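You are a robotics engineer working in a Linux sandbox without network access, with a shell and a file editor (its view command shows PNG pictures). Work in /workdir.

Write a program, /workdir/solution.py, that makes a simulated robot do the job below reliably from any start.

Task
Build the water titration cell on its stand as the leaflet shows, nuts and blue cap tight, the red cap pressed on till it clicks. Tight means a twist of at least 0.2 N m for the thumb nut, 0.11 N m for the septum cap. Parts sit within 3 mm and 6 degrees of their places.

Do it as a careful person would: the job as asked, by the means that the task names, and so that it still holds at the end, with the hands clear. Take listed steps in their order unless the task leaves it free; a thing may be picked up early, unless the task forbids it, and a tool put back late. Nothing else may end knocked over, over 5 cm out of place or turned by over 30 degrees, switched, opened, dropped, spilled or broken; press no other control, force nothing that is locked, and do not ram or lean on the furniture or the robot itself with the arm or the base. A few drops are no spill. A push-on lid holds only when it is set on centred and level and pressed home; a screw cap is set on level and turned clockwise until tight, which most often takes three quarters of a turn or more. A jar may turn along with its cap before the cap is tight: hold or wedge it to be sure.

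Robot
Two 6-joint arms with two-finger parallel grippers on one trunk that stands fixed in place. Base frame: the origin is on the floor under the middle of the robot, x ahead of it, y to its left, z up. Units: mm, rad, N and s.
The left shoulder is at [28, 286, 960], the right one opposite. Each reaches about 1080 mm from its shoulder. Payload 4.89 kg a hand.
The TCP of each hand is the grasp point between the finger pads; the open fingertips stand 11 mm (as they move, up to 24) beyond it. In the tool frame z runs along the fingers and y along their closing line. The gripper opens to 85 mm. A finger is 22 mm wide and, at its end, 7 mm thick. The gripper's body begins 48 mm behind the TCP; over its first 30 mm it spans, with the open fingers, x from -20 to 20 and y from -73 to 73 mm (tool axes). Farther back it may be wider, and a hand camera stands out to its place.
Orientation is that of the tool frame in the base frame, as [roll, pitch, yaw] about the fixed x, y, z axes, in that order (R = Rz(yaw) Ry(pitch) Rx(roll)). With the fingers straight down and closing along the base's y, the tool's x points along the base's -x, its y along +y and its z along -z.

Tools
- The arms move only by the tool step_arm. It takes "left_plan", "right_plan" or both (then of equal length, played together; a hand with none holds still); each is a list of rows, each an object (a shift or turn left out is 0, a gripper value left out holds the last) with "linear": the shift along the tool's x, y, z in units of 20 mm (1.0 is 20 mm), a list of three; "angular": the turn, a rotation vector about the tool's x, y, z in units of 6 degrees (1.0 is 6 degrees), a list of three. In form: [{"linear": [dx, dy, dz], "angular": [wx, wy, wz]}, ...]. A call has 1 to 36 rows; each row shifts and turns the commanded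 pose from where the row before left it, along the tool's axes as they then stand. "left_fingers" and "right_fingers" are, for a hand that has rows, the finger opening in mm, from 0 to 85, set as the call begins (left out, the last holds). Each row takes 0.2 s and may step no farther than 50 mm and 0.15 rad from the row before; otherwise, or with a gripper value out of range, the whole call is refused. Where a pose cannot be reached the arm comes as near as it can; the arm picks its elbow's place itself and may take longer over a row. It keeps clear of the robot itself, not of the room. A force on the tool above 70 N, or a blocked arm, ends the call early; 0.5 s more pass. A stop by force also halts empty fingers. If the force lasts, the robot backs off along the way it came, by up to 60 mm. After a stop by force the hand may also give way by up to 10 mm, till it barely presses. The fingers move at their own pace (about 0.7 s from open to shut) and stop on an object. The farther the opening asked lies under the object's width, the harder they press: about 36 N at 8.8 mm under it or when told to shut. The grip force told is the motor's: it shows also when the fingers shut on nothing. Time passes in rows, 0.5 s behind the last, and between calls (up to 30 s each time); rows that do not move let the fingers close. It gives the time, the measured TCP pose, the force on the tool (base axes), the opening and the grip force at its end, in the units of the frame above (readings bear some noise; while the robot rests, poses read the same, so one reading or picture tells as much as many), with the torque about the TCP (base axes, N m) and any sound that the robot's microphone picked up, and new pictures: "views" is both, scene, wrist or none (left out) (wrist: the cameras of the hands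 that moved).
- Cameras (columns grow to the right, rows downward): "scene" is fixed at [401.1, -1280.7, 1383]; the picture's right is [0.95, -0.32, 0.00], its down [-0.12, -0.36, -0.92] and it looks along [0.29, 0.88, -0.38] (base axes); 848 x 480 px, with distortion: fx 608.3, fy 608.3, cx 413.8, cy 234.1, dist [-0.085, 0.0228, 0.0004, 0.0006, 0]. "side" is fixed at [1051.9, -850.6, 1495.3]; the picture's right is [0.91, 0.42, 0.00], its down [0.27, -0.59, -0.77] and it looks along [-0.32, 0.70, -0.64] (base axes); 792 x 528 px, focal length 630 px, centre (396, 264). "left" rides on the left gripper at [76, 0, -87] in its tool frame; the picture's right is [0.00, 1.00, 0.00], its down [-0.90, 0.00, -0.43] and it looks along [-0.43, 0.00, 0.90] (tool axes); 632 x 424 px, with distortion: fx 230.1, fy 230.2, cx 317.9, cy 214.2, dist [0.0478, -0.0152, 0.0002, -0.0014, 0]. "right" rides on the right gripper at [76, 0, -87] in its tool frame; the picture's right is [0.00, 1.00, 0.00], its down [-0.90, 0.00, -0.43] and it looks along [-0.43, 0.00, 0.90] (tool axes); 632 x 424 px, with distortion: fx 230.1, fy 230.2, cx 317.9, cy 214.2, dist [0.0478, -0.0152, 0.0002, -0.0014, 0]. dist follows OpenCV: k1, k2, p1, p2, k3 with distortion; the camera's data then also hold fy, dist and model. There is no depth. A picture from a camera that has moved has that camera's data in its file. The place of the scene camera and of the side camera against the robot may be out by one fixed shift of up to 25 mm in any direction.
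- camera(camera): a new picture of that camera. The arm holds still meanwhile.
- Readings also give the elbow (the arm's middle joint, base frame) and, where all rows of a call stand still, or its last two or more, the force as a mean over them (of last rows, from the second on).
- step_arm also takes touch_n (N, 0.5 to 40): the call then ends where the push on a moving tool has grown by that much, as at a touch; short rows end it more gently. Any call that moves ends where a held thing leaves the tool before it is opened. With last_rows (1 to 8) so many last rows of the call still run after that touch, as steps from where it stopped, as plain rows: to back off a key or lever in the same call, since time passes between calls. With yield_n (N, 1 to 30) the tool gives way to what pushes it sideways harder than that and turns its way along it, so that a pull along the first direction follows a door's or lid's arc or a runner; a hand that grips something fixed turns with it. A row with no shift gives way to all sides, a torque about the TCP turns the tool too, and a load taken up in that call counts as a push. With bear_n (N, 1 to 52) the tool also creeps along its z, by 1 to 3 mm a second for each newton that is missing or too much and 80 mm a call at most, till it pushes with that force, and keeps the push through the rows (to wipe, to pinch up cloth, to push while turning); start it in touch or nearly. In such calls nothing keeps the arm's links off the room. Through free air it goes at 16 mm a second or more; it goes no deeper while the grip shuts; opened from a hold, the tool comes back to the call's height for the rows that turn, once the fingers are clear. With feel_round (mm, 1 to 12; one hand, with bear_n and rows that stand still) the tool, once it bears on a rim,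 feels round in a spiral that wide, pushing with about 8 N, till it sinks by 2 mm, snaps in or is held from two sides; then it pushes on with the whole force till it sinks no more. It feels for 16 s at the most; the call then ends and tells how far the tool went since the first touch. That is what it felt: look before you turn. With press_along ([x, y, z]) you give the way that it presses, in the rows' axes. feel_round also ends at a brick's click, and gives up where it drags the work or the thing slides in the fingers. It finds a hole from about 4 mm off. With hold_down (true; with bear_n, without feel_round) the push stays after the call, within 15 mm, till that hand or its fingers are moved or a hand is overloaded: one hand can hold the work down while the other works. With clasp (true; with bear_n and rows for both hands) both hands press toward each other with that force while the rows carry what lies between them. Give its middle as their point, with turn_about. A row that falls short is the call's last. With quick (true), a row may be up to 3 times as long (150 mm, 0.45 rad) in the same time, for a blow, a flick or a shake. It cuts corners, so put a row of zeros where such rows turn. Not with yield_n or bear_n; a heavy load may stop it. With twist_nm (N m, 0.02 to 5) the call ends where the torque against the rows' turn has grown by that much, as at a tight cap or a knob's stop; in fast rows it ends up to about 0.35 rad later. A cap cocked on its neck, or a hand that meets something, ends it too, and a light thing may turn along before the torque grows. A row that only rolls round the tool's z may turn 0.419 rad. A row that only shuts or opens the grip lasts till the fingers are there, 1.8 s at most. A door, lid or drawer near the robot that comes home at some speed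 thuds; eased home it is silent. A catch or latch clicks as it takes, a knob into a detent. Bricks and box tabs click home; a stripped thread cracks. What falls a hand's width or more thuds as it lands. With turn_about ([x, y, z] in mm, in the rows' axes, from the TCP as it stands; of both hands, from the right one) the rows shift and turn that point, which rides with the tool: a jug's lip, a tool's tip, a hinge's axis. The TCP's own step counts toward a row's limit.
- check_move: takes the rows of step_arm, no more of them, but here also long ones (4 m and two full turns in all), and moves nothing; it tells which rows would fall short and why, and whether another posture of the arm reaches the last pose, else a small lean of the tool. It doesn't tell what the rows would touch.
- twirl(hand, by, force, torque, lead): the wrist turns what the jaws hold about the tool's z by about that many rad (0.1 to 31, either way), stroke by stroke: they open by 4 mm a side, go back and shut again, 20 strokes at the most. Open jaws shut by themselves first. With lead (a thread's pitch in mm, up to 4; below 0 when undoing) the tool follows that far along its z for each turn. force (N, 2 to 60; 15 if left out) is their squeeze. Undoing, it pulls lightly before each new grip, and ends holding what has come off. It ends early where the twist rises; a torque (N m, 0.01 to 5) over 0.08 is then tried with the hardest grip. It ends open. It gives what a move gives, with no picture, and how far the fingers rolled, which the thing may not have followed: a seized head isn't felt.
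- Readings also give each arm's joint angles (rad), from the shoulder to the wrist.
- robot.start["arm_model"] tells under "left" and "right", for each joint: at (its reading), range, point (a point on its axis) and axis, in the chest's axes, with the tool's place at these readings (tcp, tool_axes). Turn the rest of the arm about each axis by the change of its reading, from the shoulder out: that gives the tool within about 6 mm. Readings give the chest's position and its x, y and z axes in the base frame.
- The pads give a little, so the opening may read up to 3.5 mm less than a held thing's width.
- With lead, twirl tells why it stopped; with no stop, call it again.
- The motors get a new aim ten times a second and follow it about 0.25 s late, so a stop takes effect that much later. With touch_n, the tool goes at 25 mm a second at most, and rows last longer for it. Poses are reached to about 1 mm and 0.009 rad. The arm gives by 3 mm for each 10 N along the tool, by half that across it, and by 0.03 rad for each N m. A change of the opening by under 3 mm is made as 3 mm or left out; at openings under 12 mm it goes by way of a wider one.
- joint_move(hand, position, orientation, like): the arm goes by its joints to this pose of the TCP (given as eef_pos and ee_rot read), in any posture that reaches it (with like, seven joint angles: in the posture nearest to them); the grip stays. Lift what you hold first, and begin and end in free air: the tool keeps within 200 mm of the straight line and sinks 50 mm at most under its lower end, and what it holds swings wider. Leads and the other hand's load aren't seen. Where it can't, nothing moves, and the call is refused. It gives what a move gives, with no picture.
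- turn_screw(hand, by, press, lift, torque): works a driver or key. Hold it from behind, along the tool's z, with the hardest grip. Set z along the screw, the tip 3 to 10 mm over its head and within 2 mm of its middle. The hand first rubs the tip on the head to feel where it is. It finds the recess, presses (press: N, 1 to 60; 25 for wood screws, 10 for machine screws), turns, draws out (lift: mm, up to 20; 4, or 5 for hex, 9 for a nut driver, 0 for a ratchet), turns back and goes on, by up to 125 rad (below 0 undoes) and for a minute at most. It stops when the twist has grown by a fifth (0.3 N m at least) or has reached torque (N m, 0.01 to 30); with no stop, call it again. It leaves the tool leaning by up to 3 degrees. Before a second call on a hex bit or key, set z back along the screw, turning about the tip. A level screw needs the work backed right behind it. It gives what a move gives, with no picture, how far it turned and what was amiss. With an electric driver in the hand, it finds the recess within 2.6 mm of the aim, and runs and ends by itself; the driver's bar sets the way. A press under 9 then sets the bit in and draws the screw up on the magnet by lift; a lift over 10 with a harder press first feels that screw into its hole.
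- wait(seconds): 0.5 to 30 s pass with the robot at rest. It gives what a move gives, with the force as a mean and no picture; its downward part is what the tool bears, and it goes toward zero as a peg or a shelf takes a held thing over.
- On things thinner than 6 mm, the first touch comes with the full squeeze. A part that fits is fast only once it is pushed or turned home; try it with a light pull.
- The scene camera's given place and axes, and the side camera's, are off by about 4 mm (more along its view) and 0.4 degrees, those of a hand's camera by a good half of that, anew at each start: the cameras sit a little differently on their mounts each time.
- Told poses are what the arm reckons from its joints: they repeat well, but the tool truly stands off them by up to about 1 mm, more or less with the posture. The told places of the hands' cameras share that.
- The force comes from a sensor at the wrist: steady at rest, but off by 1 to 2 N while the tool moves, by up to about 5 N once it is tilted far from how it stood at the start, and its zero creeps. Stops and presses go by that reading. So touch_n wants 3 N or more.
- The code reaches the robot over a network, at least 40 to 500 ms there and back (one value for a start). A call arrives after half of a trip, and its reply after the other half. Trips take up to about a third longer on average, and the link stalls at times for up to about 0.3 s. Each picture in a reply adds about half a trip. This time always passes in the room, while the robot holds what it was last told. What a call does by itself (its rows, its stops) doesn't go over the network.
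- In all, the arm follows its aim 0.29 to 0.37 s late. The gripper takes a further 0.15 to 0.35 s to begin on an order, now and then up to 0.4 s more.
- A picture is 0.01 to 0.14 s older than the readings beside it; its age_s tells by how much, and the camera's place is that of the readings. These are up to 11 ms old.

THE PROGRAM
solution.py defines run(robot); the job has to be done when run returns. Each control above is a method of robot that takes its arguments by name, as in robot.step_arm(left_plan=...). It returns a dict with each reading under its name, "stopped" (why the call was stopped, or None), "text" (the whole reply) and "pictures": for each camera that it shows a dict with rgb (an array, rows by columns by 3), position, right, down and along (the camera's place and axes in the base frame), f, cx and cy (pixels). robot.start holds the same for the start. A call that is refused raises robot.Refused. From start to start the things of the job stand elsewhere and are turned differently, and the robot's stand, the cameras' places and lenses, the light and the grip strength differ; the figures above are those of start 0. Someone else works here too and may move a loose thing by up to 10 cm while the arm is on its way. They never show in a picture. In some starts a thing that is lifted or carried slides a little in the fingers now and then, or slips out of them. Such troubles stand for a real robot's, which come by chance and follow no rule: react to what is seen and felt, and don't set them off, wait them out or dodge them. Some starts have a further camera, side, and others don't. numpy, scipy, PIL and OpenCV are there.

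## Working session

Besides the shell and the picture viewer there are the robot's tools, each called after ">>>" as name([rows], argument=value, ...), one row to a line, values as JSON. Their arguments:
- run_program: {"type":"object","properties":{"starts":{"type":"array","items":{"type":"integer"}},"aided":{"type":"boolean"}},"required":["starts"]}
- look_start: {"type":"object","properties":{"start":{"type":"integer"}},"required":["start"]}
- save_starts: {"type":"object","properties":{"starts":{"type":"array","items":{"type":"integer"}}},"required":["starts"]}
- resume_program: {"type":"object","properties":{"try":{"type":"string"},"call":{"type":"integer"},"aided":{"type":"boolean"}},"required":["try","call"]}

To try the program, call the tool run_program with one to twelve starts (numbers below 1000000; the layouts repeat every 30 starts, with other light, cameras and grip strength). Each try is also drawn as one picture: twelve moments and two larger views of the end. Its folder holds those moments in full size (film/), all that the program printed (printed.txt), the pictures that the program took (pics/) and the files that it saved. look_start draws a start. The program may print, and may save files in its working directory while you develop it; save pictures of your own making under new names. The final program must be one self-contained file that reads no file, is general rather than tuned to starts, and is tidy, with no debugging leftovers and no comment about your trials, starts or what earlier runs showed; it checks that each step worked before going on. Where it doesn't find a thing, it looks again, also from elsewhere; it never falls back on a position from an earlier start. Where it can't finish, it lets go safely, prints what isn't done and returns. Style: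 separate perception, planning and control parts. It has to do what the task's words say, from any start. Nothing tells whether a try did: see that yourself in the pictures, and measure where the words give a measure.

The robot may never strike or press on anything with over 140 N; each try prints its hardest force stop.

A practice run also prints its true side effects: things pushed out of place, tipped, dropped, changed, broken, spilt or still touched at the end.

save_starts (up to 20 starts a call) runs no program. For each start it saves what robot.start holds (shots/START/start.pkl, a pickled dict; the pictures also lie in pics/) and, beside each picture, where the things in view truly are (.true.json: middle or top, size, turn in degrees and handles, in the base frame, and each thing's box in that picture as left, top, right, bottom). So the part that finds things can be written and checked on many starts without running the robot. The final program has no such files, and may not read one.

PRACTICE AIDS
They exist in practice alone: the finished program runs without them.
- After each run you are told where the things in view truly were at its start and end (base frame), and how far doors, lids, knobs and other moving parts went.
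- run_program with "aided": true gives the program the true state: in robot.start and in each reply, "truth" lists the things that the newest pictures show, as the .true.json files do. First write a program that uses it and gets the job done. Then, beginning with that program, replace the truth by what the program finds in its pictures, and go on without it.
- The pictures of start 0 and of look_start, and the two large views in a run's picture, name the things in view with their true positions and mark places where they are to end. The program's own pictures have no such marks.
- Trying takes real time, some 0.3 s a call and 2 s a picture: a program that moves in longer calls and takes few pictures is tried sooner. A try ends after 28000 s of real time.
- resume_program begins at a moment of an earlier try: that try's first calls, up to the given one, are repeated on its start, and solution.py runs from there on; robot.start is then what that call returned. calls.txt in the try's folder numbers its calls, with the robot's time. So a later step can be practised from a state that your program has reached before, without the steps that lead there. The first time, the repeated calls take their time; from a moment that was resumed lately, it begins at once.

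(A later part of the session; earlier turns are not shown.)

```bash
cd /workdir/w && cat src/30_kin.py src/35_grasp.py
```

```text
# ======================================================================================================
# Planning
# ======================================================================================================

SIDE = {'left': 1, 'right': -1}
UPPER_ARM, FOREARM, WRIST_SIDE, WRIST_OUT, TOOL = 425.0, 392.0, 134.0, 100.0, 242.0
STRETCH = 812.0
WRIST_RANGE = 2.95
DOWN = np.diag([-1.0, 1.0, -1.0])


def shoulder(hand):
    return np.array([60.0, 420.0 * SIDE[hand], 960.0])


def flange(hand):
    return np.array([[-1, 0, 0], [0, 0, -SIDE[hand]], [0, -SIDE[hand], 0]])


def arm_plane(hand, T):
    """The arm's swing, the wrist's pitch and bend, and how far out and up the forearm has to reach."""
    wrist = T[:3, 3] - TOOL * T[:3, 2] - shoulder(hand)
    swing = np.arctan2(wrist[1], wrist[0]) + SIDE[hand] * np.arcsin(WRIST_SIDE / max(np.hypot(*wrist[:2]), 200))
    along, wrist = T[:3, 2] @ rot_z(swing), wrist @ rot_z(swing)
    pitch, bend = np.arctan2(-along[0], -along[2]), np.arccos(np.clip(-SIDE[hand] * along[1], -1, 1))
    return swing, pitch, bend, wrist[0] - WRIST_OUT * np.cos(pitch), wrist[2] + WRIST_OUT * np.sin(pitch)


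def joints(hand, T, slack=0.0):
    """Swing, shoulder, elbow, pitch, bend and roll for a tool pose, or None if it is out of easy reach."""
    swing, pitch, bend, out, up = arm_plane(hand, T)
    span = np.hypot(out, up)
    rest = (rot_z(swing) @ rot_y(pitch) @ rot_x(SIDE[hand] * bend)).T @ T[:3, :3] @ flange(hand).T
    roll = np.arctan2(rest[0, 2], rest[0, 0])
    easy = (SIDE[hand] * swing > -1.0 - 0.03 * slack and span < STRETCH + slack and out > 230 - 20 * slack and abs(roll) < WRIST_RANGE + 0.03 * slack
            and abs(bend - np.pi / 2) < 1.15 + 0.03 * slack and -1.75 - 0.03 * slack < pitch < 1.2 + 0.03 * slack)
    if not easy:
        return None
    elbow = np.arccos(min((span ** 2 - UPPER_ARM ** 2 - FOREARM ** 2) / (2 * UPPER_ARM * FOREARM), 1))
    lift = np.arctan2(out, up) - np.arctan2(FOREARM * np.sin(elbow), UPPER_ARM + FOREARM * np.cos(elbow))
    return np.array([swing, lift, elbow, pitch, bend, roll])


def skeleton(hand, q):
    """The elbow, the forearm's end and the two wrist joints."""
    swing, lift, elbow, pitch = q[:4]
    a = np.array([UPPER_ARM * np.sin(lift), 0, UPPER_ARM * np.cos(lift)])
    b = a + (FOREARM * np.sin(lift + elbow), 0, FOREARM * np.cos(lift + elbow))
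    c = b - (0, SIDE[hand] * WRIST_SIDE, 0)
    d = c + (WRIST_OUT * np.cos(pitch), 0, -WRIST_OUT * np.sin(pitch))
    return shoulder(hand) + np.array([a, b, c, d]) @ rot_z(swing).T


def tool_pose(hand, q):
    axes = rot_z(q[0]) @ rot_y(q[3]) @ rot_x(SIDE[hand] * q[4]) @ rot_y(q[5]) @ flange(hand)
    return pose(skeleton(hand, q)[3] + TOOL * axes[:, 2], axes)


def arm_balls(hand, T):
    """Centres of balls, 62 mm in radius, that cover the forearm and the wrist."""
    q = joints(hand, T, slack=8)
    if q is None:
        return T[None, :3, 3] - TOOL * T[:3, 2]
    bones = skeleton(hand, q)
    return np.vstack([np.linspace(a, b, n) for a, b, n in zip(bones, bones[1:], (8, 3, 3))])


def spare_reach(hand, T):
    return STRETCH - np.hypot(*arm_plane(hand, T)[3:])


def within_reach(hand, T):
    """T, drawn back toward the shoulder as far as the arm needs."""
    for _ in range(3):
        swing, _, _, out, up = arm_plane(hand, T)
        over = out - np.sqrt(max((STRETCH - 1) ** 2 - up ** 2, 0))
        T = shifted(T, -rot_z(swing)[:, 0] * max(over, 0))
    return T


def between(A, B, step, angle):
    """Poses on the straight way from A (left out) to B."""
    spin = Rotation.from_matrix(B[:3, :3] @ A[:3, :3].T).as_rotvec()
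    n = max(1, int(np.ceil(max(np.linalg.norm(B[:3, 3] - A[:3, 3]) / step, np.linalg.norm(spin) / angle))))
    return [pose(A[:3, 3] + (B[:3, 3] - A[:3, 3]) * k / n, Rotation.from_rotvec(spin * k / n).as_matrix() @ A[:3, :3])
            for k in range(1, n + 1)]


def by_joints(hand, A, B):
    """Poses on the way from A (left out) to B on which all joints turn evenly, or None."""
    a, b = joints(hand, A, slack=4), joints(hand, B, slack=4)
    if a is None or b is None:
        return None
    fine = [tool_pose(hand, q) for q in np.linspace(a, b, 9)]
    longest = max(max(np.linalg.norm(s[:3]) / 42, np.linalg.norm(s[3:]) / 0.13)
                  for s in (untwist(inverse(P) @ Q) for P, Q in zip(fine, fine[1:])))
    return [tool_pose(hand, q) for q in np.linspace(a, b, int(8 * longest) + 2)[1:-1]] + [B]


class Room:
    """What a hand must keep clear of: the bench, and a cloud of points for each thing."""

    def __init__(self, clouds):
        self.clouds = [(cloud, cloud.min(0), cloud.max(0)) for cloud in clouds]

    def hand_gap(self, T, opening, within=16.0):
        """The hand's distance from the things, as far as it is under `within`."""
        frames, halves = hand_boxes(opening)
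        frames = T @ frames
        spans = np.einsum('kij,kj->ki', np.abs(frames[:, :3, :3]), halves) + within
        lows, highs = frames[:, :3, 3] - spans, frames[:, :3, 3] + spans
        gap = within
        for cloud, low, high in self.clouds:
            for j in np.flatnonzero(((lows < high) & (highs > low)).all(1)):
                beyond = np.abs((cloud - frames[j, :3, 3]) @ frames[j, :3, :3]) - halves[j]
                outside = np.maximum(beyond, 0)
                gap = min(gap, np.sqrt(np.einsum('ij,ij->i', outside, outside).min()))
        return gap

    def gap_of_points(self, points, radius, within=16.0):
        """The distance of balls round these points from the things."""
        gap = within
        for cloud, low, high in self.clouds:
            near = points[((points > low - radius - gap) & (points < high + radius + gap)).all(1)]
            if len(near):
                gap = min(gap, cdist(near, cloud).min() - radius)
        return gap

    def arm_gap(self, hand, T):
        balls = arm_balls(hand, T)
        return min(self.gap_of_points(balls, 62), balls[:, 2].min() - 62 - BENCH)

    def gap(self, hand, T, opening, load=None):
        """The least distance of arm, hand and load (points in the tool frame) from the things."""
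        gap = min(self.hand_gap(T, opening), self.arm_gap(hand, T))
        return gap if load is None else min(gap, self.gap_of_points(apply(T, load), 2))


def lowest(T, opening, load=None):
    """The height above the bench of the lowest point of hand and load."""
    points = hand_corners(opening).reshape(-1, 3)
    return apply(T, points if load is None else np.vstack([points, load]))[:, 2].min() - BENCH


def route(room, hand, start, goal, opening, load=None):
    """Poses that lead up from `start`, over everything and down to `goal`, or None."""
    near = apart(start, goal) < 110 and np.linalg.norm(untwist(inverse(start) @ goal)[3:]) < 0.5
    ends = [min(room.gap(hand, T, opening, load) - 1.5, 12) for T in (start, goal)]
    heights = [lowest(T, opening, load) for T in (start, goal)]

    def rise(T, by):
        return [within_reach(hand, P) for P in between(T, shifted(T, UP * by), 20, 1)] if by > 1 else []

    def clear(poses, margin):
        return all(room.gap(hand, T, opening, load) >= margin for T in poses)

    for level in ([min(heights), max(heights)] if near else []) + list(range(125, 400, 30)):
        up, down = ([T] + rise(T, level - height) for T, height in zip((start, goal), heights))
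        across = by_joints(hand, up[-1], down[-1])
        if across is None:
            continue
        across = [within_reach(hand, shifted(T, UP * max(0, level - lowest(T, opening, load))))
                  for T in across[:-1]] + across[-1:]
        dense = [T for A, B in zip([up[-1]] + across, across) for T in between(A, B, 22, 0.1)]
        if clear(dense, min(ends) if level < 125 else 12) and clear(up[1:], ends[0]) and clear(down[1:], ends[1]):
            return up[2:-1:2] + up[1:][-1:] + across + down[-3:0:-2] + down[:1] * (len(down) > 1)
    return None


def low_route(room, hand, start, goal, opening, load):
    """Like `route`, but slower, and no higher than the things under the way call for: a load should not fall far."""
    def at(T, level):
        return within_reach(hand, shifted(T, UP * (level - lowest(T, opening, load))))

    def needed(T):
        return next((level + 12 for level in range(28, 400, 12) if room.gap(hand, at(T, level), opening, load) > 14), 400)

    ends = [lowest(T, opening, load) for T in (start, goal)]
    way = by_joints(hand, at(start, max(ends[0], 40)), at(goal, max(ends[1], 40)))
    if way is None:
        return None
    way = [start] + [T for A, B in zip([at(start, max(ends[0], 40))] + way, way) for T in between(A, B, 20, 0.07)]
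    levels = np.array([needed(T) for T in way], float)
    levels[[0, -1]] = np.maximum(levels[[0, -1]], ends)
    rows_apart = np.abs(np.arange(len(way))[:, None] - np.arange(len(way)))
    across = [at(T, level) for T, level in zip(way, (levels - 20 * np.maximum(rows_apart - 1, 0)).max(1))]
    up, down = between(start, across[0], 20, 1), between(across[-1], goal, 20, 1)
    margins = [min(room.gap(hand, T, opening, load) - 1.5, 12) for T in (start, goal)]
    for poses, margin in ((up, margins[0]), (across, 12), (down, margins[1])):
        if any(room.gap(hand, T, opening, load) < margin or joints(hand, T, slack=6) is None for T in poses):
            return None
    return up + across[1:] + down


CAMERA = pose((76, 0, -87), np.array([[0, -0.9028, -0.4301], [1, 0, 0], [0, -0.4301, 0.9028]]))


def leaning(yaw, tilt):
    """Tool axes with level jaws: the fingers point down, and by `tilt` toward `yaw`, away from the camera."""
    return rot_z(yaw) @ rot_y(-tilt) @ DOWN


def bearing(hand, point):
    """The direction in which the arm reaches out to a point."""
    return arm_plane(hand, pose(point, DOWN))[0]


def resting(hand):
    return pose((400, 540 * SIDE[hand], 1100), leaning(0.6 * SIDE[hand], 0))


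def resting_cloud(hand):
    """Points round a resting arm, which the other arm has to keep well away from."""
    T = resting(hand)
    centres = np.vstack([arm_balls(hand, T), apply(T, np.outer(np.arange(-200, 1, 50), UP))])
    return (centres[:, None] + 135 * unit(np.array(list(itertools.product((-1, 0, 1), repeat=3))))).reshape(-1, 3)


# A way to take a part from one pose to another. `hold` is the tool's pose in the part's frame, `width` the part's
# width between the pads and `opening` that of the jaws on the way down to it.
Transfer = collections.namedtuple('Transfer', 'cost hand hold source target width opening')
SPIN_STEP = 15 * DEG
LAYING_AIR = 6  # a part that is laid down may be let go this far above the bench


def spins(kind, T):
    """The poses that put a part in the same place as T does, and whose y axis is level."""
    if not is_round(kind):
        return [T]
    if is_lying(T):
        y = unit(np.cross(UP, T[:3, 2]))
        return [pose(T[:3, 3], np.column_stack([np.cross(side * y, T[:3, 2]), side * y, T[:3, 2]])) for side in (1, -1)]
    return [T @ pose(axes=rot_z(a)) for a in np.arange(0, 2 * np.pi - 0.01, SPIN_STEP)]


def best_hold(grip, tilt, floors, seated):
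    """The tool's pose on a part at this tilt from its axis, and the length of the contact.

    The fingertips stay above each floor (a normal and a level in the part's frame) and, if the part is to be
    seated, above the gripped stretch's lower end.
    """
    axes = leaning(0, tilt)
    x, z = np.meshgrid(np.arange(-grip.aside, grip.aside + 0.1, 1), np.arange(grip.low - 12, grip.high + 12, 0.5))
    tips = np.column_stack([x.ravel(), 0 * x.ravel(), z.ravel()])
    edge = tips[:, None] + np.linspace(-11, 11, 12)[:, None] * axes[:, 0]
    allowed = np.ones(len(tips), bool)
    for normal, level in floors:
        allowed &= (edge @ normal).min(1) >= level + 1.3
    if seated:
        allowed &= ((edge[..., 2] >= grip.low) | (np.abs(edge[..., 0]) > grip.ledge + 1)).all(1)
    line = (np.outer(np.arange(grip.low + 0.25, grip.high, 0.5), UP) - tips[:, None]) @ axes
    inset = np.minimum(np.minimum(11 - np.abs(line[..., 0]), -line[..., 2]), 26 + line[..., 2])
    contact = 0.5 * ramp(inset, 0, 2.5).sum(1) * allowed
    merit = np.minimum(contact, 22) + 0.02 * np.clip(inset, 0, 8).sum(1) * allowed - 0.02 * np.abs(tips[:, 0])
    merit -= 0.01 * np.abs(tips[:, 2] - (grip.low + grip.high) / 2)
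    k = merit.argmax()
    return pose(tips[k] - finger_tip(grip.width) * axes[:, 2], axes), contact[k]


def holds(kind, grip, source, target, seated):
    """The holds across a part that suit it at both ends of a transfer, each with its cost and width."""
    leans = [np.arctan2(-T[2, 0], T[2, 2]) for T in (source, target)]
    angles = leans[1] + np.radians([0, 8, -8, 15, -15, 22, -22, 30, -30, 38, -38, 45, -45, 52, -52])
    for angle, clear in itertools.product(angles, (0, 3.5) if grip.low < 4 else (0,)):
        tilts = [abs(np.angle(np.exp(1j * (angle - lean)))) / DEG for lean in leans]
        if max(tilts) > (31 if seated and kind not in CANNOT_STAND else 56):
            continue
        floors = [(T[2, :3], (SHAPES[kind].cloud @ T[2, :3]).min() + by)
                  for T, by in ((source, clear), (target, -LAYING_AIR * (is_lying(target) and not seated)))]
        hold, contact = best_hold(grip, angle, floors, seated and kind != 'stirrer')
        eye = apply(hold, CAMERA[:3, 3])
        if contact < 1.8 or seated and kind in RODS and abs(eye[0]) < 0.12 * eye[2]:  # a rod's head must not hide its tip
            continue
        cost = (tilts[0] + (3 if seated else 1) * tilts[1]) / 30 + 6 / contact + 0.1 * clear
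        if kind == 'cover':
            for yaw in (45, 135, 225, 315):
                yield cost, pose((*grip.at, 0), rot_z(yaw * DEG)) @ hold, grip.width
        else:
            for side in (1, -1)[:1 + (grip.at[1] > 0)]:
                yield cost, shifted(hold, (0, side * grip.at[1], 0)), grip.width


def end_holds(kind, source):
    """The holds on the two ends of a lying part."""
    shape = SHAPES[kind]
    width = np.ptp(shape.cloud @ source[:3, :3].T @ unit(source[:3, 2] * (1, 1, 0)))
    for tilt, aside in itertools.product((0, 15, -15), (0, 7, -7)) if width < 72 else ():
        axes = leaning(np.arctan2(source[1, 1], source[0, 1]), tilt * DEG)
        tip = apply(source, shape.middle + (0, aside, 0))
        tip[2] = BENCH + 1 + 11 * np.sin(abs(tilt) * DEG)
        hold = inverse(source) @ pose(tip - finger_tip(width) * axes[:, 2], axes)
        yield 2 + abs(tilt) / 15 + abs(aside) / 7, hold, width


def all_holds(kind, source, target, seated):
    """A lying part that is only moved to another spot may also be held in a spare way."""
    yield from holds(kind, GRIPS[kind], source, target, seated)
    if not seated and is_lying(source) and source[2, 0] * target[2, 0] > 0.5:
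        yield from end_holds(kind, source)
        if kind in SPARE_GRIPS:
            yield from holds(kind, SPARE_GRIPS[kind], source, target, seated)


class Site:
    """One end of a transfer: the poses that the part may have there, and what is around it.

    `supports` are the things that the fingertips come close to by design; `rise` is the straight way up from there,
    and `spare` the reach that should be left there for corrections.
    """

    def __init__(self, poses, obstacles, supports, rise, sweep=0, spare=8):
        self.poses, self.room, self.supports = poses, Room(obstacles), Room(supports)
        self.rise, self.sweep, self.spare = rise, sweep, spare

    def cost(self, hand, T, opening):
        """What it costs to have the tool at T; infinite if it cannot get there."""
        q = joints(hand, T)
        if q is None or joints(hand, shifted(T, UP * self.rise)) is None or lowest(T, opening) < 0.6:
            return np.inf
        if apply(T, hand_corners(opening)[10:])[..., 2].min() < BENCH + 8 or self.room.arm_gap(hand, T) < 12:
            return np.inf
        gap = 12.0
        for lift in (0, 12, 30, 55):
            raised = shifted(T, UP * lift)
            gap = min(gap, self.room.hand_gap(raised, opening, gap))
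            if gap < 1.5 or self.supports.hand_gap(raised, opening, 2.0) < 0.3:
                return np.inf
        return 8 / gap + 0.25 * abs(q[5]) + max(0, self.spare - spare_reach(hand, shifted(T, UP * self.rise))) / 4

    def best(self, hand, hold, opening):
        """The cheapest of the part's poses for this hold. A part to be screwed needs room for a stroke."""
        costs = np.array([self.cost(hand, T @ hold, opening) for T in self.poses])
        costs = np.max([np.roll(costs, k) for k in range(self.sweep + 1)], axis=0)
        return costs.min(), self.poses[costs.argmin()]


def plan_transfer(kind, source, target, hand_costs, seated):
    """The cheapest way to take a part from one site to the other, or None."""
    def postures_at(site):
        groups = {}
        for T in site.poses:
            groups.setdefault(round(np.arctan2(-T[2, 0], T[2, 2]) / (np.pi / 2)) % 4, []).append(T)
        for poses in groups.values():
            part = copy.copy(site)
            part.poses = poses
            yield part

    options = [(cost + hand_cost + (5 - margin) / 2, hand, hold, a, b, width, width + 2 * margin)
               for a in postures_at(source) for b in postures_at(target)
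               for cost, hold, width in all_holds(kind, a.poses[0], b.poses[0], seated)
               for hand, hand_cost in hand_costs.items() for margin in (5, 2.5)]
    best = Transfer(np.inf, *[None] * 6)
    for cost, hand, hold, a, b, width, opening in sorted(options, key=lambda option: option[0]):
        if cost + 1.4 >= best.cost:
            break
        there, start = a.best(hand, hold, opening)
        if cost + there + 0.7 < best.cost:
            here, end = b.best(hand, hold, width + 6)
            if cost + there + here < best.cost:
                best = Transfer(cost + there + here, hand, hold, start, end, width, opening)
    return best if best.hand else None


def other_hand(hand):
    return HANDS[1 - HANDS.index(hand)]


def pick_site(scene, part):
    supports = scene.supports(part)
    return Site(spins(part.kind, part.pose), scene.clouds(part, *supports), [thing.cloud for thing in supports],
                45 if supports else 12, spare=20 if part.kind in RODS else 8)


def hover_height(step):
    """How far above its place a part is held for aiming."""
    return 60 if step.kind == 'stirrer' else step.entry + (14 if step.kind in RODS else 25)


def sighting(part, step, place):
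    """The tool's pose in which its camera sees a held rod's tip reach to just short of the middle of the bore."""
    radius, mouth = part.shape.pieces[0].outer, apply(place, UP * step.entry)
    rod = shifted(place, UP * hover_height(step))
    tool, tip = rod @ inverse(part.in_hand), apply(rod, UP * radius)
    sight = unit(tip - apply(tool, CAMERA[:3, 3]))
    landing = tip + sight * (mouth - tip)[2] / sight[2]
    return shifted(tool, mouth + unit(sight * (1, 1, 0)) * (1.5 - radius / sight[2]) - landing)


def nearest_spin(kind, place, T):
    """The pose that puts a part in its place with the least turn from T."""
    if kind == 'stirrer' and place[:3, 2] @ T[:3, 2] < 0:
        place = turned(place, rot_z(np.pi), apply(place, SHAPES[kind].middle))
    if not is_round(kind):
        return place
    rest = place[:3, :3].T @ T[:3, :3]
    return place @ pose(axes=rot_z(np.arctan2(rest[1, 0] - rest[0, 1], rest[0, 0] + rest[1, 1])))


def seat_site(scene, step):
    """The site of a step's place."""
    place = shifted(scene.place_of(step), UP * step.drop)
    poses = spins(step.kind, place)
    if step.kind == 'stirrer':
        poses += spins(step.kind, turned(place, rot_z(np.pi), apply(place, SHAPES['stirrer'].middle)))
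    supports = [part for part in scene.parts if part.fitted and part.kind in ('cover', step.host)]
    return Site(poses, scene.clouds(scene.part_for(step), *supports), [part.cloud for part in supports],
                hover_height(step), 6 if step.twist else 0, 28 if step.kind in RODS else 14)


def free_spots(scene, part, count=6):
    """Spots on the bench that have room around them and are easy to reach, the best first."""
    grid = apply(scene.stand.pose, [(x, y, 0) for x in range(-480, 481, 30) for y in range(-180, 121, 30)])
    points = np.vstack([cloud[::4] for cloud in scene.clouds(part)])
    room = (cdist(grid[:, :2], points[:, :2]) - 0.5 * np.minimum(points[:, 2] - BENCH, 120)).min(1)
    reach = np.min([np.abs(np.linalg.norm((grid - shoulder(hand))[:, :2], axis=1) - 700) for hand in HANDS], 0)
    merit = np.minimum(room, 110) - 0.15 * reach - 0.07 * np.linalg.norm(grid - part.middle, axis=1)
    spots = []
    for spot in grid[np.argsort(-merit)]:
        if len(spots) < count and all(np.linalg.norm(spot - other) > 70 for other in spots):
            spots.append(spot * (1, 1, 0))
    return spots


def plan_fitting(scene, step, hand_costs):
    """A way to take a step's part straight to its place, or None."""
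    return plan_transfer(step.kind, pick_site(scene, scene.part_for(step)), seat_site(scene, step), hand_costs, True)


def plan_staging(scene, part, step, hand_costs):
    """A way to stand a step's part on a free spot or else to lay it there, so that it can be taken on; or None."""
    kind, source, clouds, spots = part.kind, pick_site(scene, part), scene.clouds(part), free_spots(scene, part)

    def site(axes, spot):
        return Site(spins(kind, shifted(on_bench(part.shape, axes), spot)), clouds, [], 30)

    def take_on(source, spot):
        if kind in CANNOT_STAND:
            return plan_transfer(kind, source, seat_site(scene, step), hand_costs, True)
        return plan_transfer(kind, source, site(np.eye(3), spot), hand_costs, False)

    for spot in spots if kind not in CANNOT_STAND else ():
        transfer = take_on(source, spot)
        if transfer:
            return transfer
    tilt = np.arccos(part.pose[2, 2]) if is_lying(part.pose) else np.pi / 2
    for yaw, spot, hand in itertools.product((180, 135, 225), spots, HANDS):
        axes = rot_z(bearing(hand, spot) + yaw * DEG) @ rot_y(tilt)
        transfer = plan_transfer(kind, source, site(axes, spot + UP * LAYING_AIR), hand_costs, False)
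        if transfer and take_on(site(axes, spot), spot):
            return transfer
    if part.pose[2, 2] < -0.7 and np.linalg.norm((spots[0] - part.middle)[:2]) > 40:
        return plan_transfer(kind, source, site(rot_x(np.pi), spots[0]), hand_costs, False)
    return None


def plan_dragging(scene, part):
    """How to drag or roll a low part away from what it lies against: the hand, the pose in which its shut fingertips
    rest on the part, and their way from there. None if there is no room for that.
    """
    room, cloud = Room(scene.clouds(part, *scene.supports(part))), part.cloud
    if np.ptp(cloud[:, 2]) > 30 or is_in_holder(part.kind, part.pose):
        return None
    top = cloud[cloud[:, 2] > cloud[:, 2].max() - 1.5].mean(0) * (1, 1, 0) + UP * cloud[:, 2].max()
    ways = circle(8) @ rot_z(np.arctan2(part.pose[1, 2], part.pose[0, 2])).T
    ways = sorted(ways, key=lambda way: -sum(np.sqrt(room.gap_of_points(cloud + by * way, 0, 60)) for by in (8, 20, 35)))
    site = Site([], scene.clouds(part), [], 30)
    for way, ahead, tilt, yaw, hand in itertools.product(ways[:3], (-4, 0, 4), (0, 15, -15), (0, 180, 90, 270), HANDS):
        axes = leaning(np.arctan2(way[1], way[0]) + yaw * DEG, 0) @ rot_x(tilt * DEG)
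        T = pose(top + ahead * way - axes[:, 2] * finger_tip(0), axes)
        if all(site.cost(hand, shifted(T, by * way), 0) < np.inf for by in (0, 18, 35)):
            return hand, T, 35 * way
    return None
```

```bash
cd /workdir/w && cat src/40_arm.py src/50_job.py
```

```text
# ======================================================================================================
# Control
# ======================================================================================================

class Trouble(Exception):
    """A step did not go as planned."""


class Arm:
    """One arm with its gripper and camera. `aim` follows the pose that the robot was last told."""

    GIVE = np.array([0.2, 0.2, 0.35])  # mm per N along the tool's axes

    def __init__(self, robot, hand):
        self.robot, self.hand = robot, hand
        self.camera, self.pads = Camera(), None
        self.take(robot.start)
        self.aim = self.pose
        self.from_camera = inverse(camera_pose(robot.start['pictures'][hand])) @ self.pose
        self.clicked = False

    def take(self, reply):
        self.reply = reply
        self.pose = pose(reply[self.hand + '_eef_pos'],
                         Rotation.from_euler('xyz', reply[self.hand + '_ee_rot']).as_matrix())
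        self.opening = reply[self.hand + '_grip_width']
        self.force = np.array(reply.get(self.hand + '_mean force', reply[self.hand + '_wrist_force']), float)
        self.torque = np.array(reply[self.hand + '_torque'], float)

    def play(self, poses, still=0, fingers=None, **options):
        """Runs through the poses, one row each if they are close enough; returns why it was stopped, or None."""
        poses = [T for A, B in zip([self.aim] + poses, poses) for T in between(A, B, 48, 0.145)]
        poses += [poses[-1] if poses else self.aim] * still
        if fingers is not None:
            options[self.hand + '_fingers'] = float(np.clip(fingers, 0, 85))
        for first in range(0, len(poses), 36):
            part = poses[first:first + 36]
            steps = [untwist(inverse(A) @ B) for A, B in zip([self.aim] + part, part)]
            rows = [{'linear': (s[:3] / 20).tolist(), 'angular': (s[3:] / (6 * DEG)).tolist()} for s in steps]
            try:
                self.take(self.robot.step_arm(**{self.hand + '_plan': rows}, **options))
            except self.robot.Refused as refusal:
                raise Trouble(f'a move was refused: {refusal}') from refusal
            self.clicked |= bool(re.search('heard:.*(click|snap)', self.reply['text']))
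            self.aim = part[-1]
            trace(self, options)
            if self.reply['stopped']:
                self.aim = self.pose
                return self.reply['stopped']
        return None

    def line(self, goal, step, **options):
        return self.play(between(self.aim, goal, step, 0.13), **options)

    def follow(self, poses, **options):
        """A move through free air. If the arm falls a little short, it is sent on to the last pose."""
        goal = poses[-1]
        for _ in range(3):
            stopped = self.play(poses, still=2, **options)
            short = np.linalg.norm(self.pose[:3, 3] - goal[:3, 3])
            self.aim = self.pose
            if stopped or short > 40:
                raise Trouble(f'the {self.hand} arm did not get through: {stopped or "it fell short"}')
            if short < 3:
                return
            poses = between(self.aim, goal, 5, 0.05)

    def rise(self, by, **options):
        """Straight up, as far as the arm reaches."""
        self.follow([within_reach(self.hand, T) for T in between(self.aim, shifted(self.aim, UP * by), 12, 1)], **options)

    def settle(self, goal, within=0.5):
        """A short, careful move through free air, corrected till the measured pose is the goal."""
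        for _ in range(2):
            off = untwist(inverse(self.pose) @ goal)
            if np.linalg.norm(off[:3]) < within and np.linalg.norm(off[3:]) < 0.007:
                return
            if self.line(self.aim @ inverse(self.pose) @ goal, 5, still=1, touch_n=6):
                raise Trouble(f'the {self.hand} hand met something')
        if np.linalg.norm(self.pose[:3, 3] - goal[:3, 3]) > 3:
            self.aim = self.pose
            raise Trouble(f'the {self.hand} arm does not reach')

    def lower(self, height, step=5.0, touch=4):
        """Straight down to this height of the TCP. Returns whether a touch stopped it: twice, to rule out noise."""
        for _ in range(5):
            before = self.pose[2, 3]
            if not self.line(shifted(self.aim, UP * (height - before)), step, touch_n=touch):
                return False
            if before - self.pose[2, 3] < 1.5:
                break
            step = 1.5 if self.pose[2, 3] - height < 20 else step
        return True

    def give(self, force):
        """How far the arm gives under a force."""
        axes = self.pose[:3, :3]
        return axes @ (self.GIVE * (force @ axes))

    def torque_about(self, point):
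        """The torque on the tool about the upright through a point."""
        return self.torque[2] + np.cross(self.pose[:3, 3] - point, self.force)[2] / 1000

    def feel_round(self, width, force):
        """Feels for a hole under the held part, and pushes the part in."""
        self.play([], still=2, feel_round=width, bear_n=force, press_along=(-UP @ self.aim[:3, :3]).tolist())
        self.aim = self.pose

    def push(self, force, zero, floor):
        """From a touch, pushes straight down with this force, but no deeper than the height `floor`."""
        for _ in range(8):
            missing = UP * force - (self.force - zero)
            if missing[2] < 0.1 * force or self.pose[2, 3] < floor:
                break
            missing *= min(1, 25 / missing[2])
            if self.line(shifted(self.aim, -self.give(missing)), 1.5, still=3):
                break

    def ease(self, zero):
        """Takes the load off the hand without moving it."""
        self.line(shifted(self.aim, self.give(self.force - zero)), 3)

    def jaws(self, opening):
        self.play([], still=4, fingers=opening)
        if opening and self.opening < opening - 2:
            self.play([], still=5)

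    def look(self):
        picture = self.robot.camera(camera=self.hand)['pictures'][self.hand]
        self.pose = camera_pose(picture) @ self.from_camera
        view = HandView(picture, self.camera, self.pose, self.opening)
        if self.pads is None:
            self.pads = calibrate_by_pads(view)
            view = HandView(picture, self.camera, self.pose, self.opening)
        keep(self, picture)
        return view


# ======================================================================================================
# The job
# ======================================================================================================

# Where the camera is held to look over the bench: x and y in the stand's frame, and its turn in degrees.
SURVEY = [(-400, -170, 0), (-370, 10, 25), (-150, 0, -25), (-140, -180, 0),
          (110, -180, 0), (120, 0, 25), (340, 10, -25), (360, -170, 0)]
SECOND_SURVEY = [(460, -90, 30), (420, 60, 0), (240, -100, -20), (230, 40, 10), (0, -160, 30),
                 (-240, 40, -10), (-260, -100, 20), (-440, 60, 0), (-470, -90, -30)]


TRIES = 6


class Bench:
    """The two arms at the bench: moving about and looking. One arm works while the other rests."""

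    def __init__(self, robot):
        self.robot = robot
        self.arms = {hand: Arm(robot, hand) for hand in HANDS}
        self.scene = Scene()
        self.busy = None

    def room(self, arm, *but):
        return Room(self.scene.clouds(*but) + [resting_cloud(other_hand(arm.hand))])

    def travel(self, arm, goal, opening=None, part=None):
        """Goes over everything to the goal, with a part in the hand or else with the jaws set to `opening`."""
        load = apply(inverse(arm.pose), part.cloud) if part else None
        trip = self.room(arm, part), arm.hand, arm.aim, goal, max(round(arm.opening), opening or 0), load
        way = part and low_route(*trip)
        if part and not way: log('   no low route')  # dev
        way = way or route(*trip)
        if way is None:
            raise Trouble(f'the {arm.hand} arm has no way to get there')
        arm.follow(way, fingers=opening)

    def rest(self, arm):
        if np.linalg.norm(untwist(inverse(arm.pose) @ resting(arm.hand))[:3]) > 20:
            self.travel(arm, resting(arm.hand))

    def use(self, hand):
        if self.busy != hand:
            self.rest(self.arms[other_hand(hand)])
            self.busy = hand
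        return self.arms[hand]

    def look_from(self, eye, yaw):
        """A picture from about this place or, if there is no room, from higher up, by the hand that gets there more easily."""
        axes = leaning(heading(self.scene.stand.pose) + np.pi / 2 + yaw, 0)
        wanted = pose(eye - axes @ CAMERA[:3, 3], axes)
        goals = {hand: within_reach(hand, wanted) for hand in HANDS}
        hand = min(HANDS, key=lambda hand: apart(goals[hand], wanted) + 0.1 * np.linalg.norm(eye - shoulder(hand))
                   + 1e4 * (joints(hand, goals[hand]) is None))
        arm = self.use(hand)
        room, goal = self.room(arm), goals[hand]
        while room.gap(hand, goal, 85) < 15 and goal[2, 3] < BENCH + 330:
            goal = within_reach(hand, shifted(goal, UP * 15))
        self.travel(arm, goal, 85)
        return arm.look()

    def look_over(self, spots, height):
        return [self.look_from(apply(self.scene.stand.pose, (x, y, height)), yaw * DEG) for x, y, yaw in spots]

    def find_stand(self):
        """The fixed cameras tell where the stand may be, and a look from high above confirms it."""
        scene = self.scene
        fixed = [View(picture, Camera()) for name, picture in self.robot.start['pictures'].items() if name not in HANDS]
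        area = pose((720, -150, BENCH)), (-430, -750), (430, 750)
        guessed = sorted((found for view in fixed for found in search('stand', [view], area)), key=lambda found: -found[0])
        for _, T in guessed:
            scene.stand.pose = T
            view = self.look_from(apply(T, (0, -130, 400)), 0)
            if scene.locate(scene.stand, [view], around(T[:3, 3], 200)):
                return
        raise Trouble('the stand cannot be found')

    def survey(self):
        scene = self.scene
        self.find_stand()
        scene.leaflet.pose = scene.stand.pose @ pose((0, 220, 0), rot_x(64 * DEG))
        views = self.look_over(SURVEY, 305)
        scene.leaflet.pose = None
        scene.locate(scene.stand, views, around(scene.stand.pose[:3, 3], 90))
        scene.leaflet.pose = find_leaflet(views, scene.stand.pose)
        for thing in (scene.holder, *scene.parts):
            scene.locate(thing, views)
        if any(thing.pose is None for thing in (scene.holder, *scene.parts)):
            views += self.look_over(SECOND_SURVEY, 320)
            for thing in (scene.holder, *scene.parts):
                thing.sure = thing.sure or scene.locate(thing, views)
        self.calibrate(views)

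    def look_closely(self, point):
        """Pictures of a point from three sides, from as low as the things round it allow."""
        ahead = heading(self.scene.stand.pose) + np.pi / 2
        return [self.look_from(point + rot_z(ahead + yaw) @ (25, 0, 0) + UP * 175, yaw) for yaw in (-0.9, 0, 0.9)]

    def find(self, part):
        """Looks for a part round where it last was, then all over the bench, then from other places.

        Whatever may be the part is examined from close by.
        """
        scene, last, views = self.scene, part.pose, []
        part.pose, examined = None, []
        rounds = [(SURVEY, 320, None), (SECOND_SURVEY, 320, None)]
        if last is not None:
            x, y, _ = apply(inverse(scene.stand.pose), apply(last, part.shape.middle))
            spots = [(x + dx, min(y, 30) + dy, yaw) for dx, dy, yaw in ((60, -60, 20), (0, 30, 0), (-60, -60, -20))]
            rounds.insert(0, (spots, 300, around(last[:3, 3], 200)))
        for spots, height, area in rounds:
            views += self.look_over(spots, height)
            scene.review(views)
            enough = len(examined) + 3
            for match, T in scene.candidates(part, views, area, True):
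                point = apply(T, part.shape.middle)
                if match < 0.25 or len(examined) == enough:
                    break
                if all(np.linalg.norm(point - other) > 20 for _, _, other in examined):
                    views += self.look_closely(point) if part.shape.small else []
                    found = scene.candidates(part, views, around(point, 30 + part.shape.extent), True)
                    examined.append((*(found[0] if found else (0, T)), point))
                    if examined[-1][0] > 0.47:
                        return scene.note(part, examined[-1][1])
        match, T, _ = max(examined, key=lambda item: item[0], default=(0, None, None))
        if match < 0.3:
            raise Trouble(f'the {part.kind} cannot be found')
        return scene.note(part, T)

    def calibrate(self, views):
        """Corrects the hand cameras by how the things and the finger pads appear from different places."""
        things = self.scene.things(self.scene.leaflet)
        for arm in [arm for arm in self.arms.values() if arm.pads] * 2:
            items = [(thing.shape, thing.pose, nearest_views(views, thing.middle, 4), resting_doubt(thing)) for thing in things]
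            poses = fit(items + [arm.pads], (2, 1.5), self.scene.others(), arm.camera)
            for thing, T in zip(things, poses):
                thing.pose = T
```

```bash
cd /workdir/w && cat src/55_build.py
```

```text
class Handler(Bench):
    """Picks parts up and sets them down."""

    def hand_costs(self):
        return {hand: 0.7 * (hand != self.busy) for hand in HANDS}

    def inspect(self, arm, part, expected):
        """Checks from close by that a part is where it was thought to be, and notes just where."""
        view, others = arm.look(), self.scene.others(part)
        seen, otherwise = find_closely(part, expected, view, others)
        log('   seen', part.kind, (seen[:3, 3] - expected[:3, 3]) @ arm.pose[:3, :3], round(likeness(part.shape, seen, [view], others), 2))
        moved = np.linalg.norm(apply(seen, part.shape.middle) - apply(expected, part.shape.middle))
        part.sure = likeness(part.shape, seen, [view], others) > 0.27 and (otherwise or moved < 5)
        if not part.sure:
            raise Trouble(f'the {part.kind} is not where it was')
        if otherwise:
            part.pose = seen
            raise Trouble(f'the {part.kind} is turned another way than it seemed')
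        part.pose = min(spins(part.kind, seen), key=lambda T: angle_between(T[:3, 1], seen[:3, 1]))

    def grip(self, part, transfer):
        """Looks at a part from just above, comes down on it and shuts the jaws. Returns the arm."""
        arm, grasp = self.use(transfer.hand), transfer.source @ transfer.hold
        rise = max(45, part.cloud[:, 2].max() - BENCH + 22 - lowest(grasp, transfer.opening))
        self.travel(arm, within_reach(arm.hand, shifted(grasp, UP * rise)), transfer.opening)
        self.inspect(arm, part, transfer.source)
        grasp, part.sure = part.pose @ transfer.hold, False
        arm.settle(shifted(grasp, UP * (arm.pose[2, 3] - grasp[2, 3])), 0.8)
        if arm.lower(grasp[2, 3] + 4):
            raise Trouble(f'the fingers met something above the {part.kind}')
        arm.settle(shifted(grasp, UP * 4), 0.8)
        to_bench = lowest(grasp, transfer.width) < 3 and is_lying(part.pose) and part.shape.radius < 8
        if arm.lower(grasp[2, 3] - 6 * to_bench, 1.5, 3):
            if arm.pose[2, 3] > grasp[2, 3] + 2.5:
                raise Trouble(f'the fingers met something beside the {part.kind}')
            arm.line(shifted(arm.aim, UP * 0.6), 1)
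        arm.jaws(0)
        part.in_hand, part.taken = inverse(arm.pose) @ part.pose, transfer._replace(source=part.pose)
        part.in_hand[1, 3] = inverse(transfer.hold)[1, 3]
        self.check_grip(arm, part)
        return arm

    def pick(self, part, transfer):
        rise = 45 if self.scene.supports(part) else 15
        arm = self.grip(part, transfer)
        arm.rise(rise)
        self.check_grip(arm, part)
        return arm

    @staticmethod
    def holds(arm, part):
        return abs(arm.opening - part.taken.width) < 3.5

    def check_grip(self, arm, part):
        part.pose = arm.pose @ part.in_hand
        if not self.holds(arm, part):
            raise Trouble(f'the {part.kind} is not in the jaws')

    @staticmethod
    def let_go(arm, part, rise=45):
        opening = part.taken.width + 6
        part.pose, part.in_hand, part.taken, part.perched = arm.pose @ part.in_hand, None, None, False
        arm.jaws(opening)
        arm.rise(rise)

    def set_down(self, arm, part, target, rise=25):
        goal = target @ inverse(part.in_hand)
        self.travel(arm, shifted(goal, UP * rise), part=part)
        self.check_grip(arm, part)
        arm.lower(goal[2, 3] - LAYING_AIR - 6, 2.5, 3)
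        self.let_go(arm, part)
        part.pose, part.sure = target, not is_lying(target)

    def drag(self, part, hand, start, way):
        """Drags or rolls a part aside under the shut fingertips."""
        arm = self.use(hand)
        self.travel(arm, within_reach(hand, shifted(start, UP * 45)), 40)
        self.inspect(arm, part, part.pose)
        arm.jaws(0)
        arm.settle(shifted(start, UP * 8), 0.8)
        zero, part.sure = arm.force, False
        arm.lower(start[2, 3] - 3, 1.5, 3)
        arm.push(3, zero, start[2, 3] - 3)
        arm.line(shifted(arm.aim, way), 3)
        arm.rise(45)

    def stage(self, part, step):
        """Moves a part so that it comes nearer to being held as its step needs. Returns whether there was a way."""
        transfer = plan_staging(self.scene, part, step, self.hand_costs())
        if transfer:
            log('STAGE', part.kind, transfer.hand, round(transfer.cost, 1), transfer.target[:3, 3], transfer.source[2, 2].round(1), transfer.target[2, 2].round(1), [round(angle_between(-(T @ transfer.hold)[:3, 2], UP) / DEG) for T in transfer[3:5]], transfer.width)
            self.set_down(self.pick(part, transfer), part, transfer.target)
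            return True
        dragging = plan_dragging(self.scene, part)
        if dragging:
            log('STAGE drag', part.kind, dragging[0], dragging[2])
            self.drag(part, *dragging)
        return bool(dragging)

    def recover(self):
        """Puts back what the working hand still holds, and lifts the hand clear."""
        arm = self.arms[self.busy]
        arm.play([], still=4)
        for part in [part for part in self.scene.parts if part.taken]:
            if self.holds(arm, part):
                part.pose = arm.pose @ part.in_hand
                self.set_down(arm, part, part.taken.source, 45)
                return
            part.pose = shifted(part.taken.source, (arm.pose - part.taken.source)[:3, 3] * (0.8, 0.8, 0))
            part.in_hand, part.taken, part.sure = None, None, False
        arm.jaws(arm.opening + 4)
        arm.rise(45)

    def persist(self, action, *arguments):
        """Does something, and begins it anew after each trouble."""
        for left in range(TRIES, -1, -1):
            try:
                return action(*arguments)
            except Trouble as trouble:
                log('TROUBLE', trouble)
                self.persist_in_recovering()
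                if not left:
                    raise

    def persist_in_recovering(self):
        """If a part cannot be put back, it is lowered onto whatever is under it."""
        try:
            self.recover()
        except Trouble as trouble:
            log('TROUBLE in recovering', trouble)
            arm = self.arms[self.busy]
            for part in [part for part in self.scene.parts if part.taken]:
                if self.holds(arm, part):
                    arm.lower(BENCH)
                self.let_go(arm, part)
                part.sure = False


class Builder(Handler):
    """Fits the parts one by one."""

    def prepare(self, step):
        """Moves a step's part early if the growing cell would be in the way of taking it."""
        later = self.scene.before(step)
        part = self.scene.parts[later.parts.index(later.part_for(step))]
        if part.sure and not plan_fitting(later, step, self.hand_costs()) and self.stage(part, step) and not part.sure:
            self.find(part)

    def plan(self, part, step):
        """A way to take a part to its place, after turning or moving it on the bench if need be."""
        for _ in range(4):
            if not part.sure:
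                self.find(part)
            transfer = plan_fitting(self.scene, step, self.hand_costs())
            if transfer:
                log('PLAN', step.kind, transfer.hand, round(transfer.cost, 1), 'tilt', [round(angle_between(-(T @ transfer.hold)[:3, 2], UP) / DEG) for T in transfer[3:5]], 'hold', transfer.hold[:3, 3], transfer.opening)
                return transfer
            if not self.stage(part, step):
                break
        part.sure = False
        raise Trouble(f'there is no way to grip the {part.kind}')

    def aim(self, arm, part, step):
        """Measures the held part and its place in one picture. Returns the place."""
        view = arm.look()
        self.check_grip(arm, part)
        place = find_place(self.scene, step, view)
        if part.kind in RODS:
            part.pose, place = find_tip_and_bore(part.shape, part.pose, place, step, view)
            log_truth(part.shape, part.pose, arm.pose[:3, :3] * (1, 1, -1))
        elif part.kind != 'stirrer':
            part.pose = find_in_hand(part.shape, part.pose, view)
        part.in_hand = inverse(arm.pose) @ part.pose
        return nearest_spin(part.kind, place, part.pose)

    def aim_rod(self, arm, part, step, place):
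        """Holds a rod's tip in front of its bore and measures both, till the tip shows where it was expected."""
        for _ in range(5):
            arm.settle(sighting(part, step, place), 1.2)
            expected = part.in_hand
            place = self.aim(arm, part, step)
            if apart(part.pose, arm.pose @ expected) < 2.5:
                return place
        raise Trouble(f'the tip of the {part.kind} cannot be seen')

    @staticmethod
    def descend(arm, part, step, place):
        """Brings the held part over a place and lowers it till it touches. Returns the TCP's height at that place."""
        goal = shifted(place, UP * step.drop) @ inverse(part.in_hand)
        home = goal[2, 3]
        arm.settle(shifted(goal, UP * (arm.pose[2, 3] - home)), 1.0)
        if not arm.lower(home + step.entry + 4):
            arm.settle(shifted(goal, UP * (step.entry + 4)))
            arm.lower(home - 4 * (part.kind != 'stirrer'), 2.5)
        log('   LEFT', step.kind, round(arm.pose[2, 3] - home, 1), 'of', step.entry)
        return home

    def enter(self, arm, part, step):
        """Lowers the held part into its seat, feeling round if it catches. Returns its place."""
        for width in (3, 4, 5):
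            place = self.aim(arm, part, step)
            home = self.descend(arm, part, step, place)
            if arm.pose[2, 3] - home > (2.5 if step.push else step.short) and not step.drop:
                arm.feel_round(width, 14 if step.push else 8)
                log('   LEFT after feeling', round(arm.pose[2, 3] - home, 1))
            self.check_grip(arm, part)
            log('   AIM', step.kind, arm.hand, 'yaw', round(heading(arm.pose) / DEG), 'vision', (place - self.scene.place_of(step))[:2, 3], 'final', (part.pose - self.scene.place_of(step))[:2, 3])
            if arm.pose[2, 3] - home < step.short:
                return place
            arm.rise(home + hover_height(step) - arm.pose[2, 3])
        raise Trouble(f'the {part.kind} does not go in')

    def enter_rod(self, arm, part, step):
        """Like `enter`. A rod would swing between the pads if it were pushed before it is well inside its bore."""
        place = part.taken.target
        for x, y in ((0, 0), (0, 0), (0, 1.3), (0, -1.3), (1.6, 0), (-1.6, 0)):
            place, across = self.aim_rod(arm, part, step, place), arm.pose[:3, 1]
            home = self.descend(arm, part, step, shifted(place, x * np.cross(UP, across) + y * across))
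            if 2.5 < arm.pose[2, 3] - home < 25:
                arm.feel_round(3, 14)
                log('   LEFT after feeling', round(arm.pose[2, 3] - home, 1))
            self.check_grip(arm, part)
            left = arm.pose[2, 3] - home
            if left < step.short:
                return place
            if left > step.entry - 6:  # its tip stands on the rim, which tells how far it sticks out
                part.in_hand = inverse(arm.pose) @ shifted(part.pose, UP * (step.entry - left))
            arm.rise(hover_height(step) - left)
        raise Trouble(f'the {part.kind} does not go in')

    def screw(self, arm, part, step, place):
        """Turns the held part clockwise, a quarter turn at a time, till it is tight. Ends with the jaws open.

        Once the part resists, the strokes go in small steps. Its twist is the torque that goes when the jaws open.
        """
        start, axis = arm.pose, apply(arm.pose, part.in_hand[:3, 3])
        home, gently = (place @ inverse(part.in_hand))[2, 3], False

        def way(count):
            return [turned(start, rot_z(-a), axis) for a in np.linspace(0, np.pi / 2, count)]

        for _ in range(int(4 * step.short / step.pitch) + 8):
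            slack, stopped = arm.torque_about(axis), None
            if gently:
                arm.jaws(0)
                for T in way(31)[1:]:
                    arm.play([T], still=1)
                    if arm.torque_about(axis) - slack > step.twist:
                        break
            else:
                rows = [shifted(T, -UP * 1.5 * (start[2, 3] > home + 2)) for T in way(12)]
                stopped = arm.play(rows[:1] * 4 + rows, fingers=0, twist_nm=0.5 * step.twist)
            self.check_grip(arm, part)
            force, twist = arm.force, arm.torque_about(axis)
            arm.jaws(part.taken.width + 7)
            force, twist = force - arm.force, twist - arm.torque_about(axis)
            log('  stroke', _, gently, 'left', round(arm.pose[2, 3] - home, 1), 'twist', round(twist, 2), force, bool(stopped))
            if gently and twist > 0.85 * step.twist:
                return
            gently = twist > 0.3 * step.twist or bool(stopped)
            shift = np.r_[0.5 * arm.give(force)[:2], max(-step.pitch / 4, home - start[2, 3])]
            start, axis = shifted(start, shift), axis + shift
            done = (heading(start) - heading(arm.aim) + 0.5) % (2 * np.pi) - 0.5
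            arm.play(way(12)[:max(1, int(done / (np.pi / 22)))][::-1], still=2)
            arm.aim = arm.pose
        raise Trouble(f'the {part.kind} does not get tight')

    def press(self, arm, part, place, force):
        """Feels for the part's top with the fingertips, and presses on it till it is home or harder does not help."""
        opening, axes = 6 * (part.kind == 'generator'), arm.aim[:3, :3]
        goal = pose(apply(place, UP * part.shape.height) - axes @ lowest_tip(axes), axes)
        arm.jaws(opening)
        arm.settle(shifted(goal, UP * (arm.pose[2, 3] - goal[2, 3])), 1.0)
        zero = arm.force
        arm.lower(goal[2, 3] - 5, 2.5)
        log('   TOP', part.kind, round(arm.pose[2, 3] - goal[2, 3], 1))
        if force:
            arm.push(force, zero, goal[2, 3] - 4)
            log('   TOP pressed', round(arm.pose[2, 3] - goal[2, 3], 1), arm.force - zero, arm.clicked)
            if arm.pose[2, 3] - goal[2, 3] > 1.2 or part.kind == 'red cap' and not arm.clicked:
                arm.push(HARDEST_PUSH, zero, goal[2, 3] - 4)
                log('   TOP harder', round(arm.pose[2, 3] - goal[2, 3], 1), arm.force - zero, arm.clicked)
        height = arm.pose[2, 3] - goal[2, 3]
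        arm.ease(zero)
        arm.rise(30)
        part.pose = shifted(place, UP * height)
        if abs(height) > 3 or part.kind == 'red cap' and not arm.clicked:
            raise Trouble(f'the {part.kind} is not home')

    def check_by_sight(self, arm, part, place):
        """Looks at a part that was let go. The stirrer shows faintly in the glass, so it is looked for outside too."""
        arm.jaws(50)
        view = arm.look()
        part.pose, match = find_at(self.scene, part, place, view)
        off = part.middle - apply(place, part.shape.middle)
        log('   SIGHT', part.kind, off, round(match, 2), round(angle_between(part.pose[:3, 2], place[:3, 2]) / DEG))
        if part.kind == 'stirrer':
            astray = match < 0.1 and self.scene.locate(part, [view], around(place[:3, 3], 200), 0.5)
        else:
            astray = match < 0.07 or np.linalg.norm(off) > 4.5 or off[2] > 1.5
        if astray:
            raise Trouble(f'the {part.kind} is not in its place')

    def fit(self, step):
        part = self.scene.part_for(step)
        transfer = self.plan(part, step)
        if step.twist and apart(transfer.source, transfer.target) < 3 and self.scene.supports(part):
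            arm = self.grip(part, transfer)
            place = shifted(part.pose, UP * (transfer.target - part.pose)[2, 3])
        else:
            arm = self.pick(part, transfer)
            self.travel(arm, shifted(transfer.target @ inverse(part.in_hand), UP * hover_height(step)), part=part)
            self.check_grip(arm, part)
            arm.clicked = False
            place = (self.enter_rod if part.kind in RODS else self.enter)(arm, part, step)
        try:
            if step.twist:
                self.screw(arm, part, step, place)
        finally:
            self.let_go(arm, part, 70 if part.kind == 'stirrer' else 45)
            part.sure = True
        if step.push or step.twist:
            self.press(arm, part, place, step.push)
        else:
            self.check_by_sight(arm, part, place)
        part.pose, part.fitted = nearest_spin(part.kind, self.scene.place_of(step), place), True
        checkpoint(self, f'done{sum(part.fitted for part in self.scene.parts) - 1}')

    def build(self):
        if not restore(self):  # dev
            self.survey()
            checkpoint(self, 'survey')
        for step in STEPS * (not self.scene['cell'].fitted):
            self.persist(self.prepare, step)
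        for step in STEPS[self.scene.fitted_count():]:
            self.persist(self.fit, step)

    def withdraw(self):
        if self.busy:
            self.rest(self.arms[self.busy])


def run(robot):
    job = Builder(robot)
    for action in (job.build, job.withdraw):
        try:
            action()
        except Trouble as trouble:
            print(f'Stopped: {trouble}.')
    missing = [step.kind for step in STEPS[job.scene.fitted_count():]]
    print('Not done: ' + ', '.join(missing) + '.' if missing else 'The cell is built.')
```

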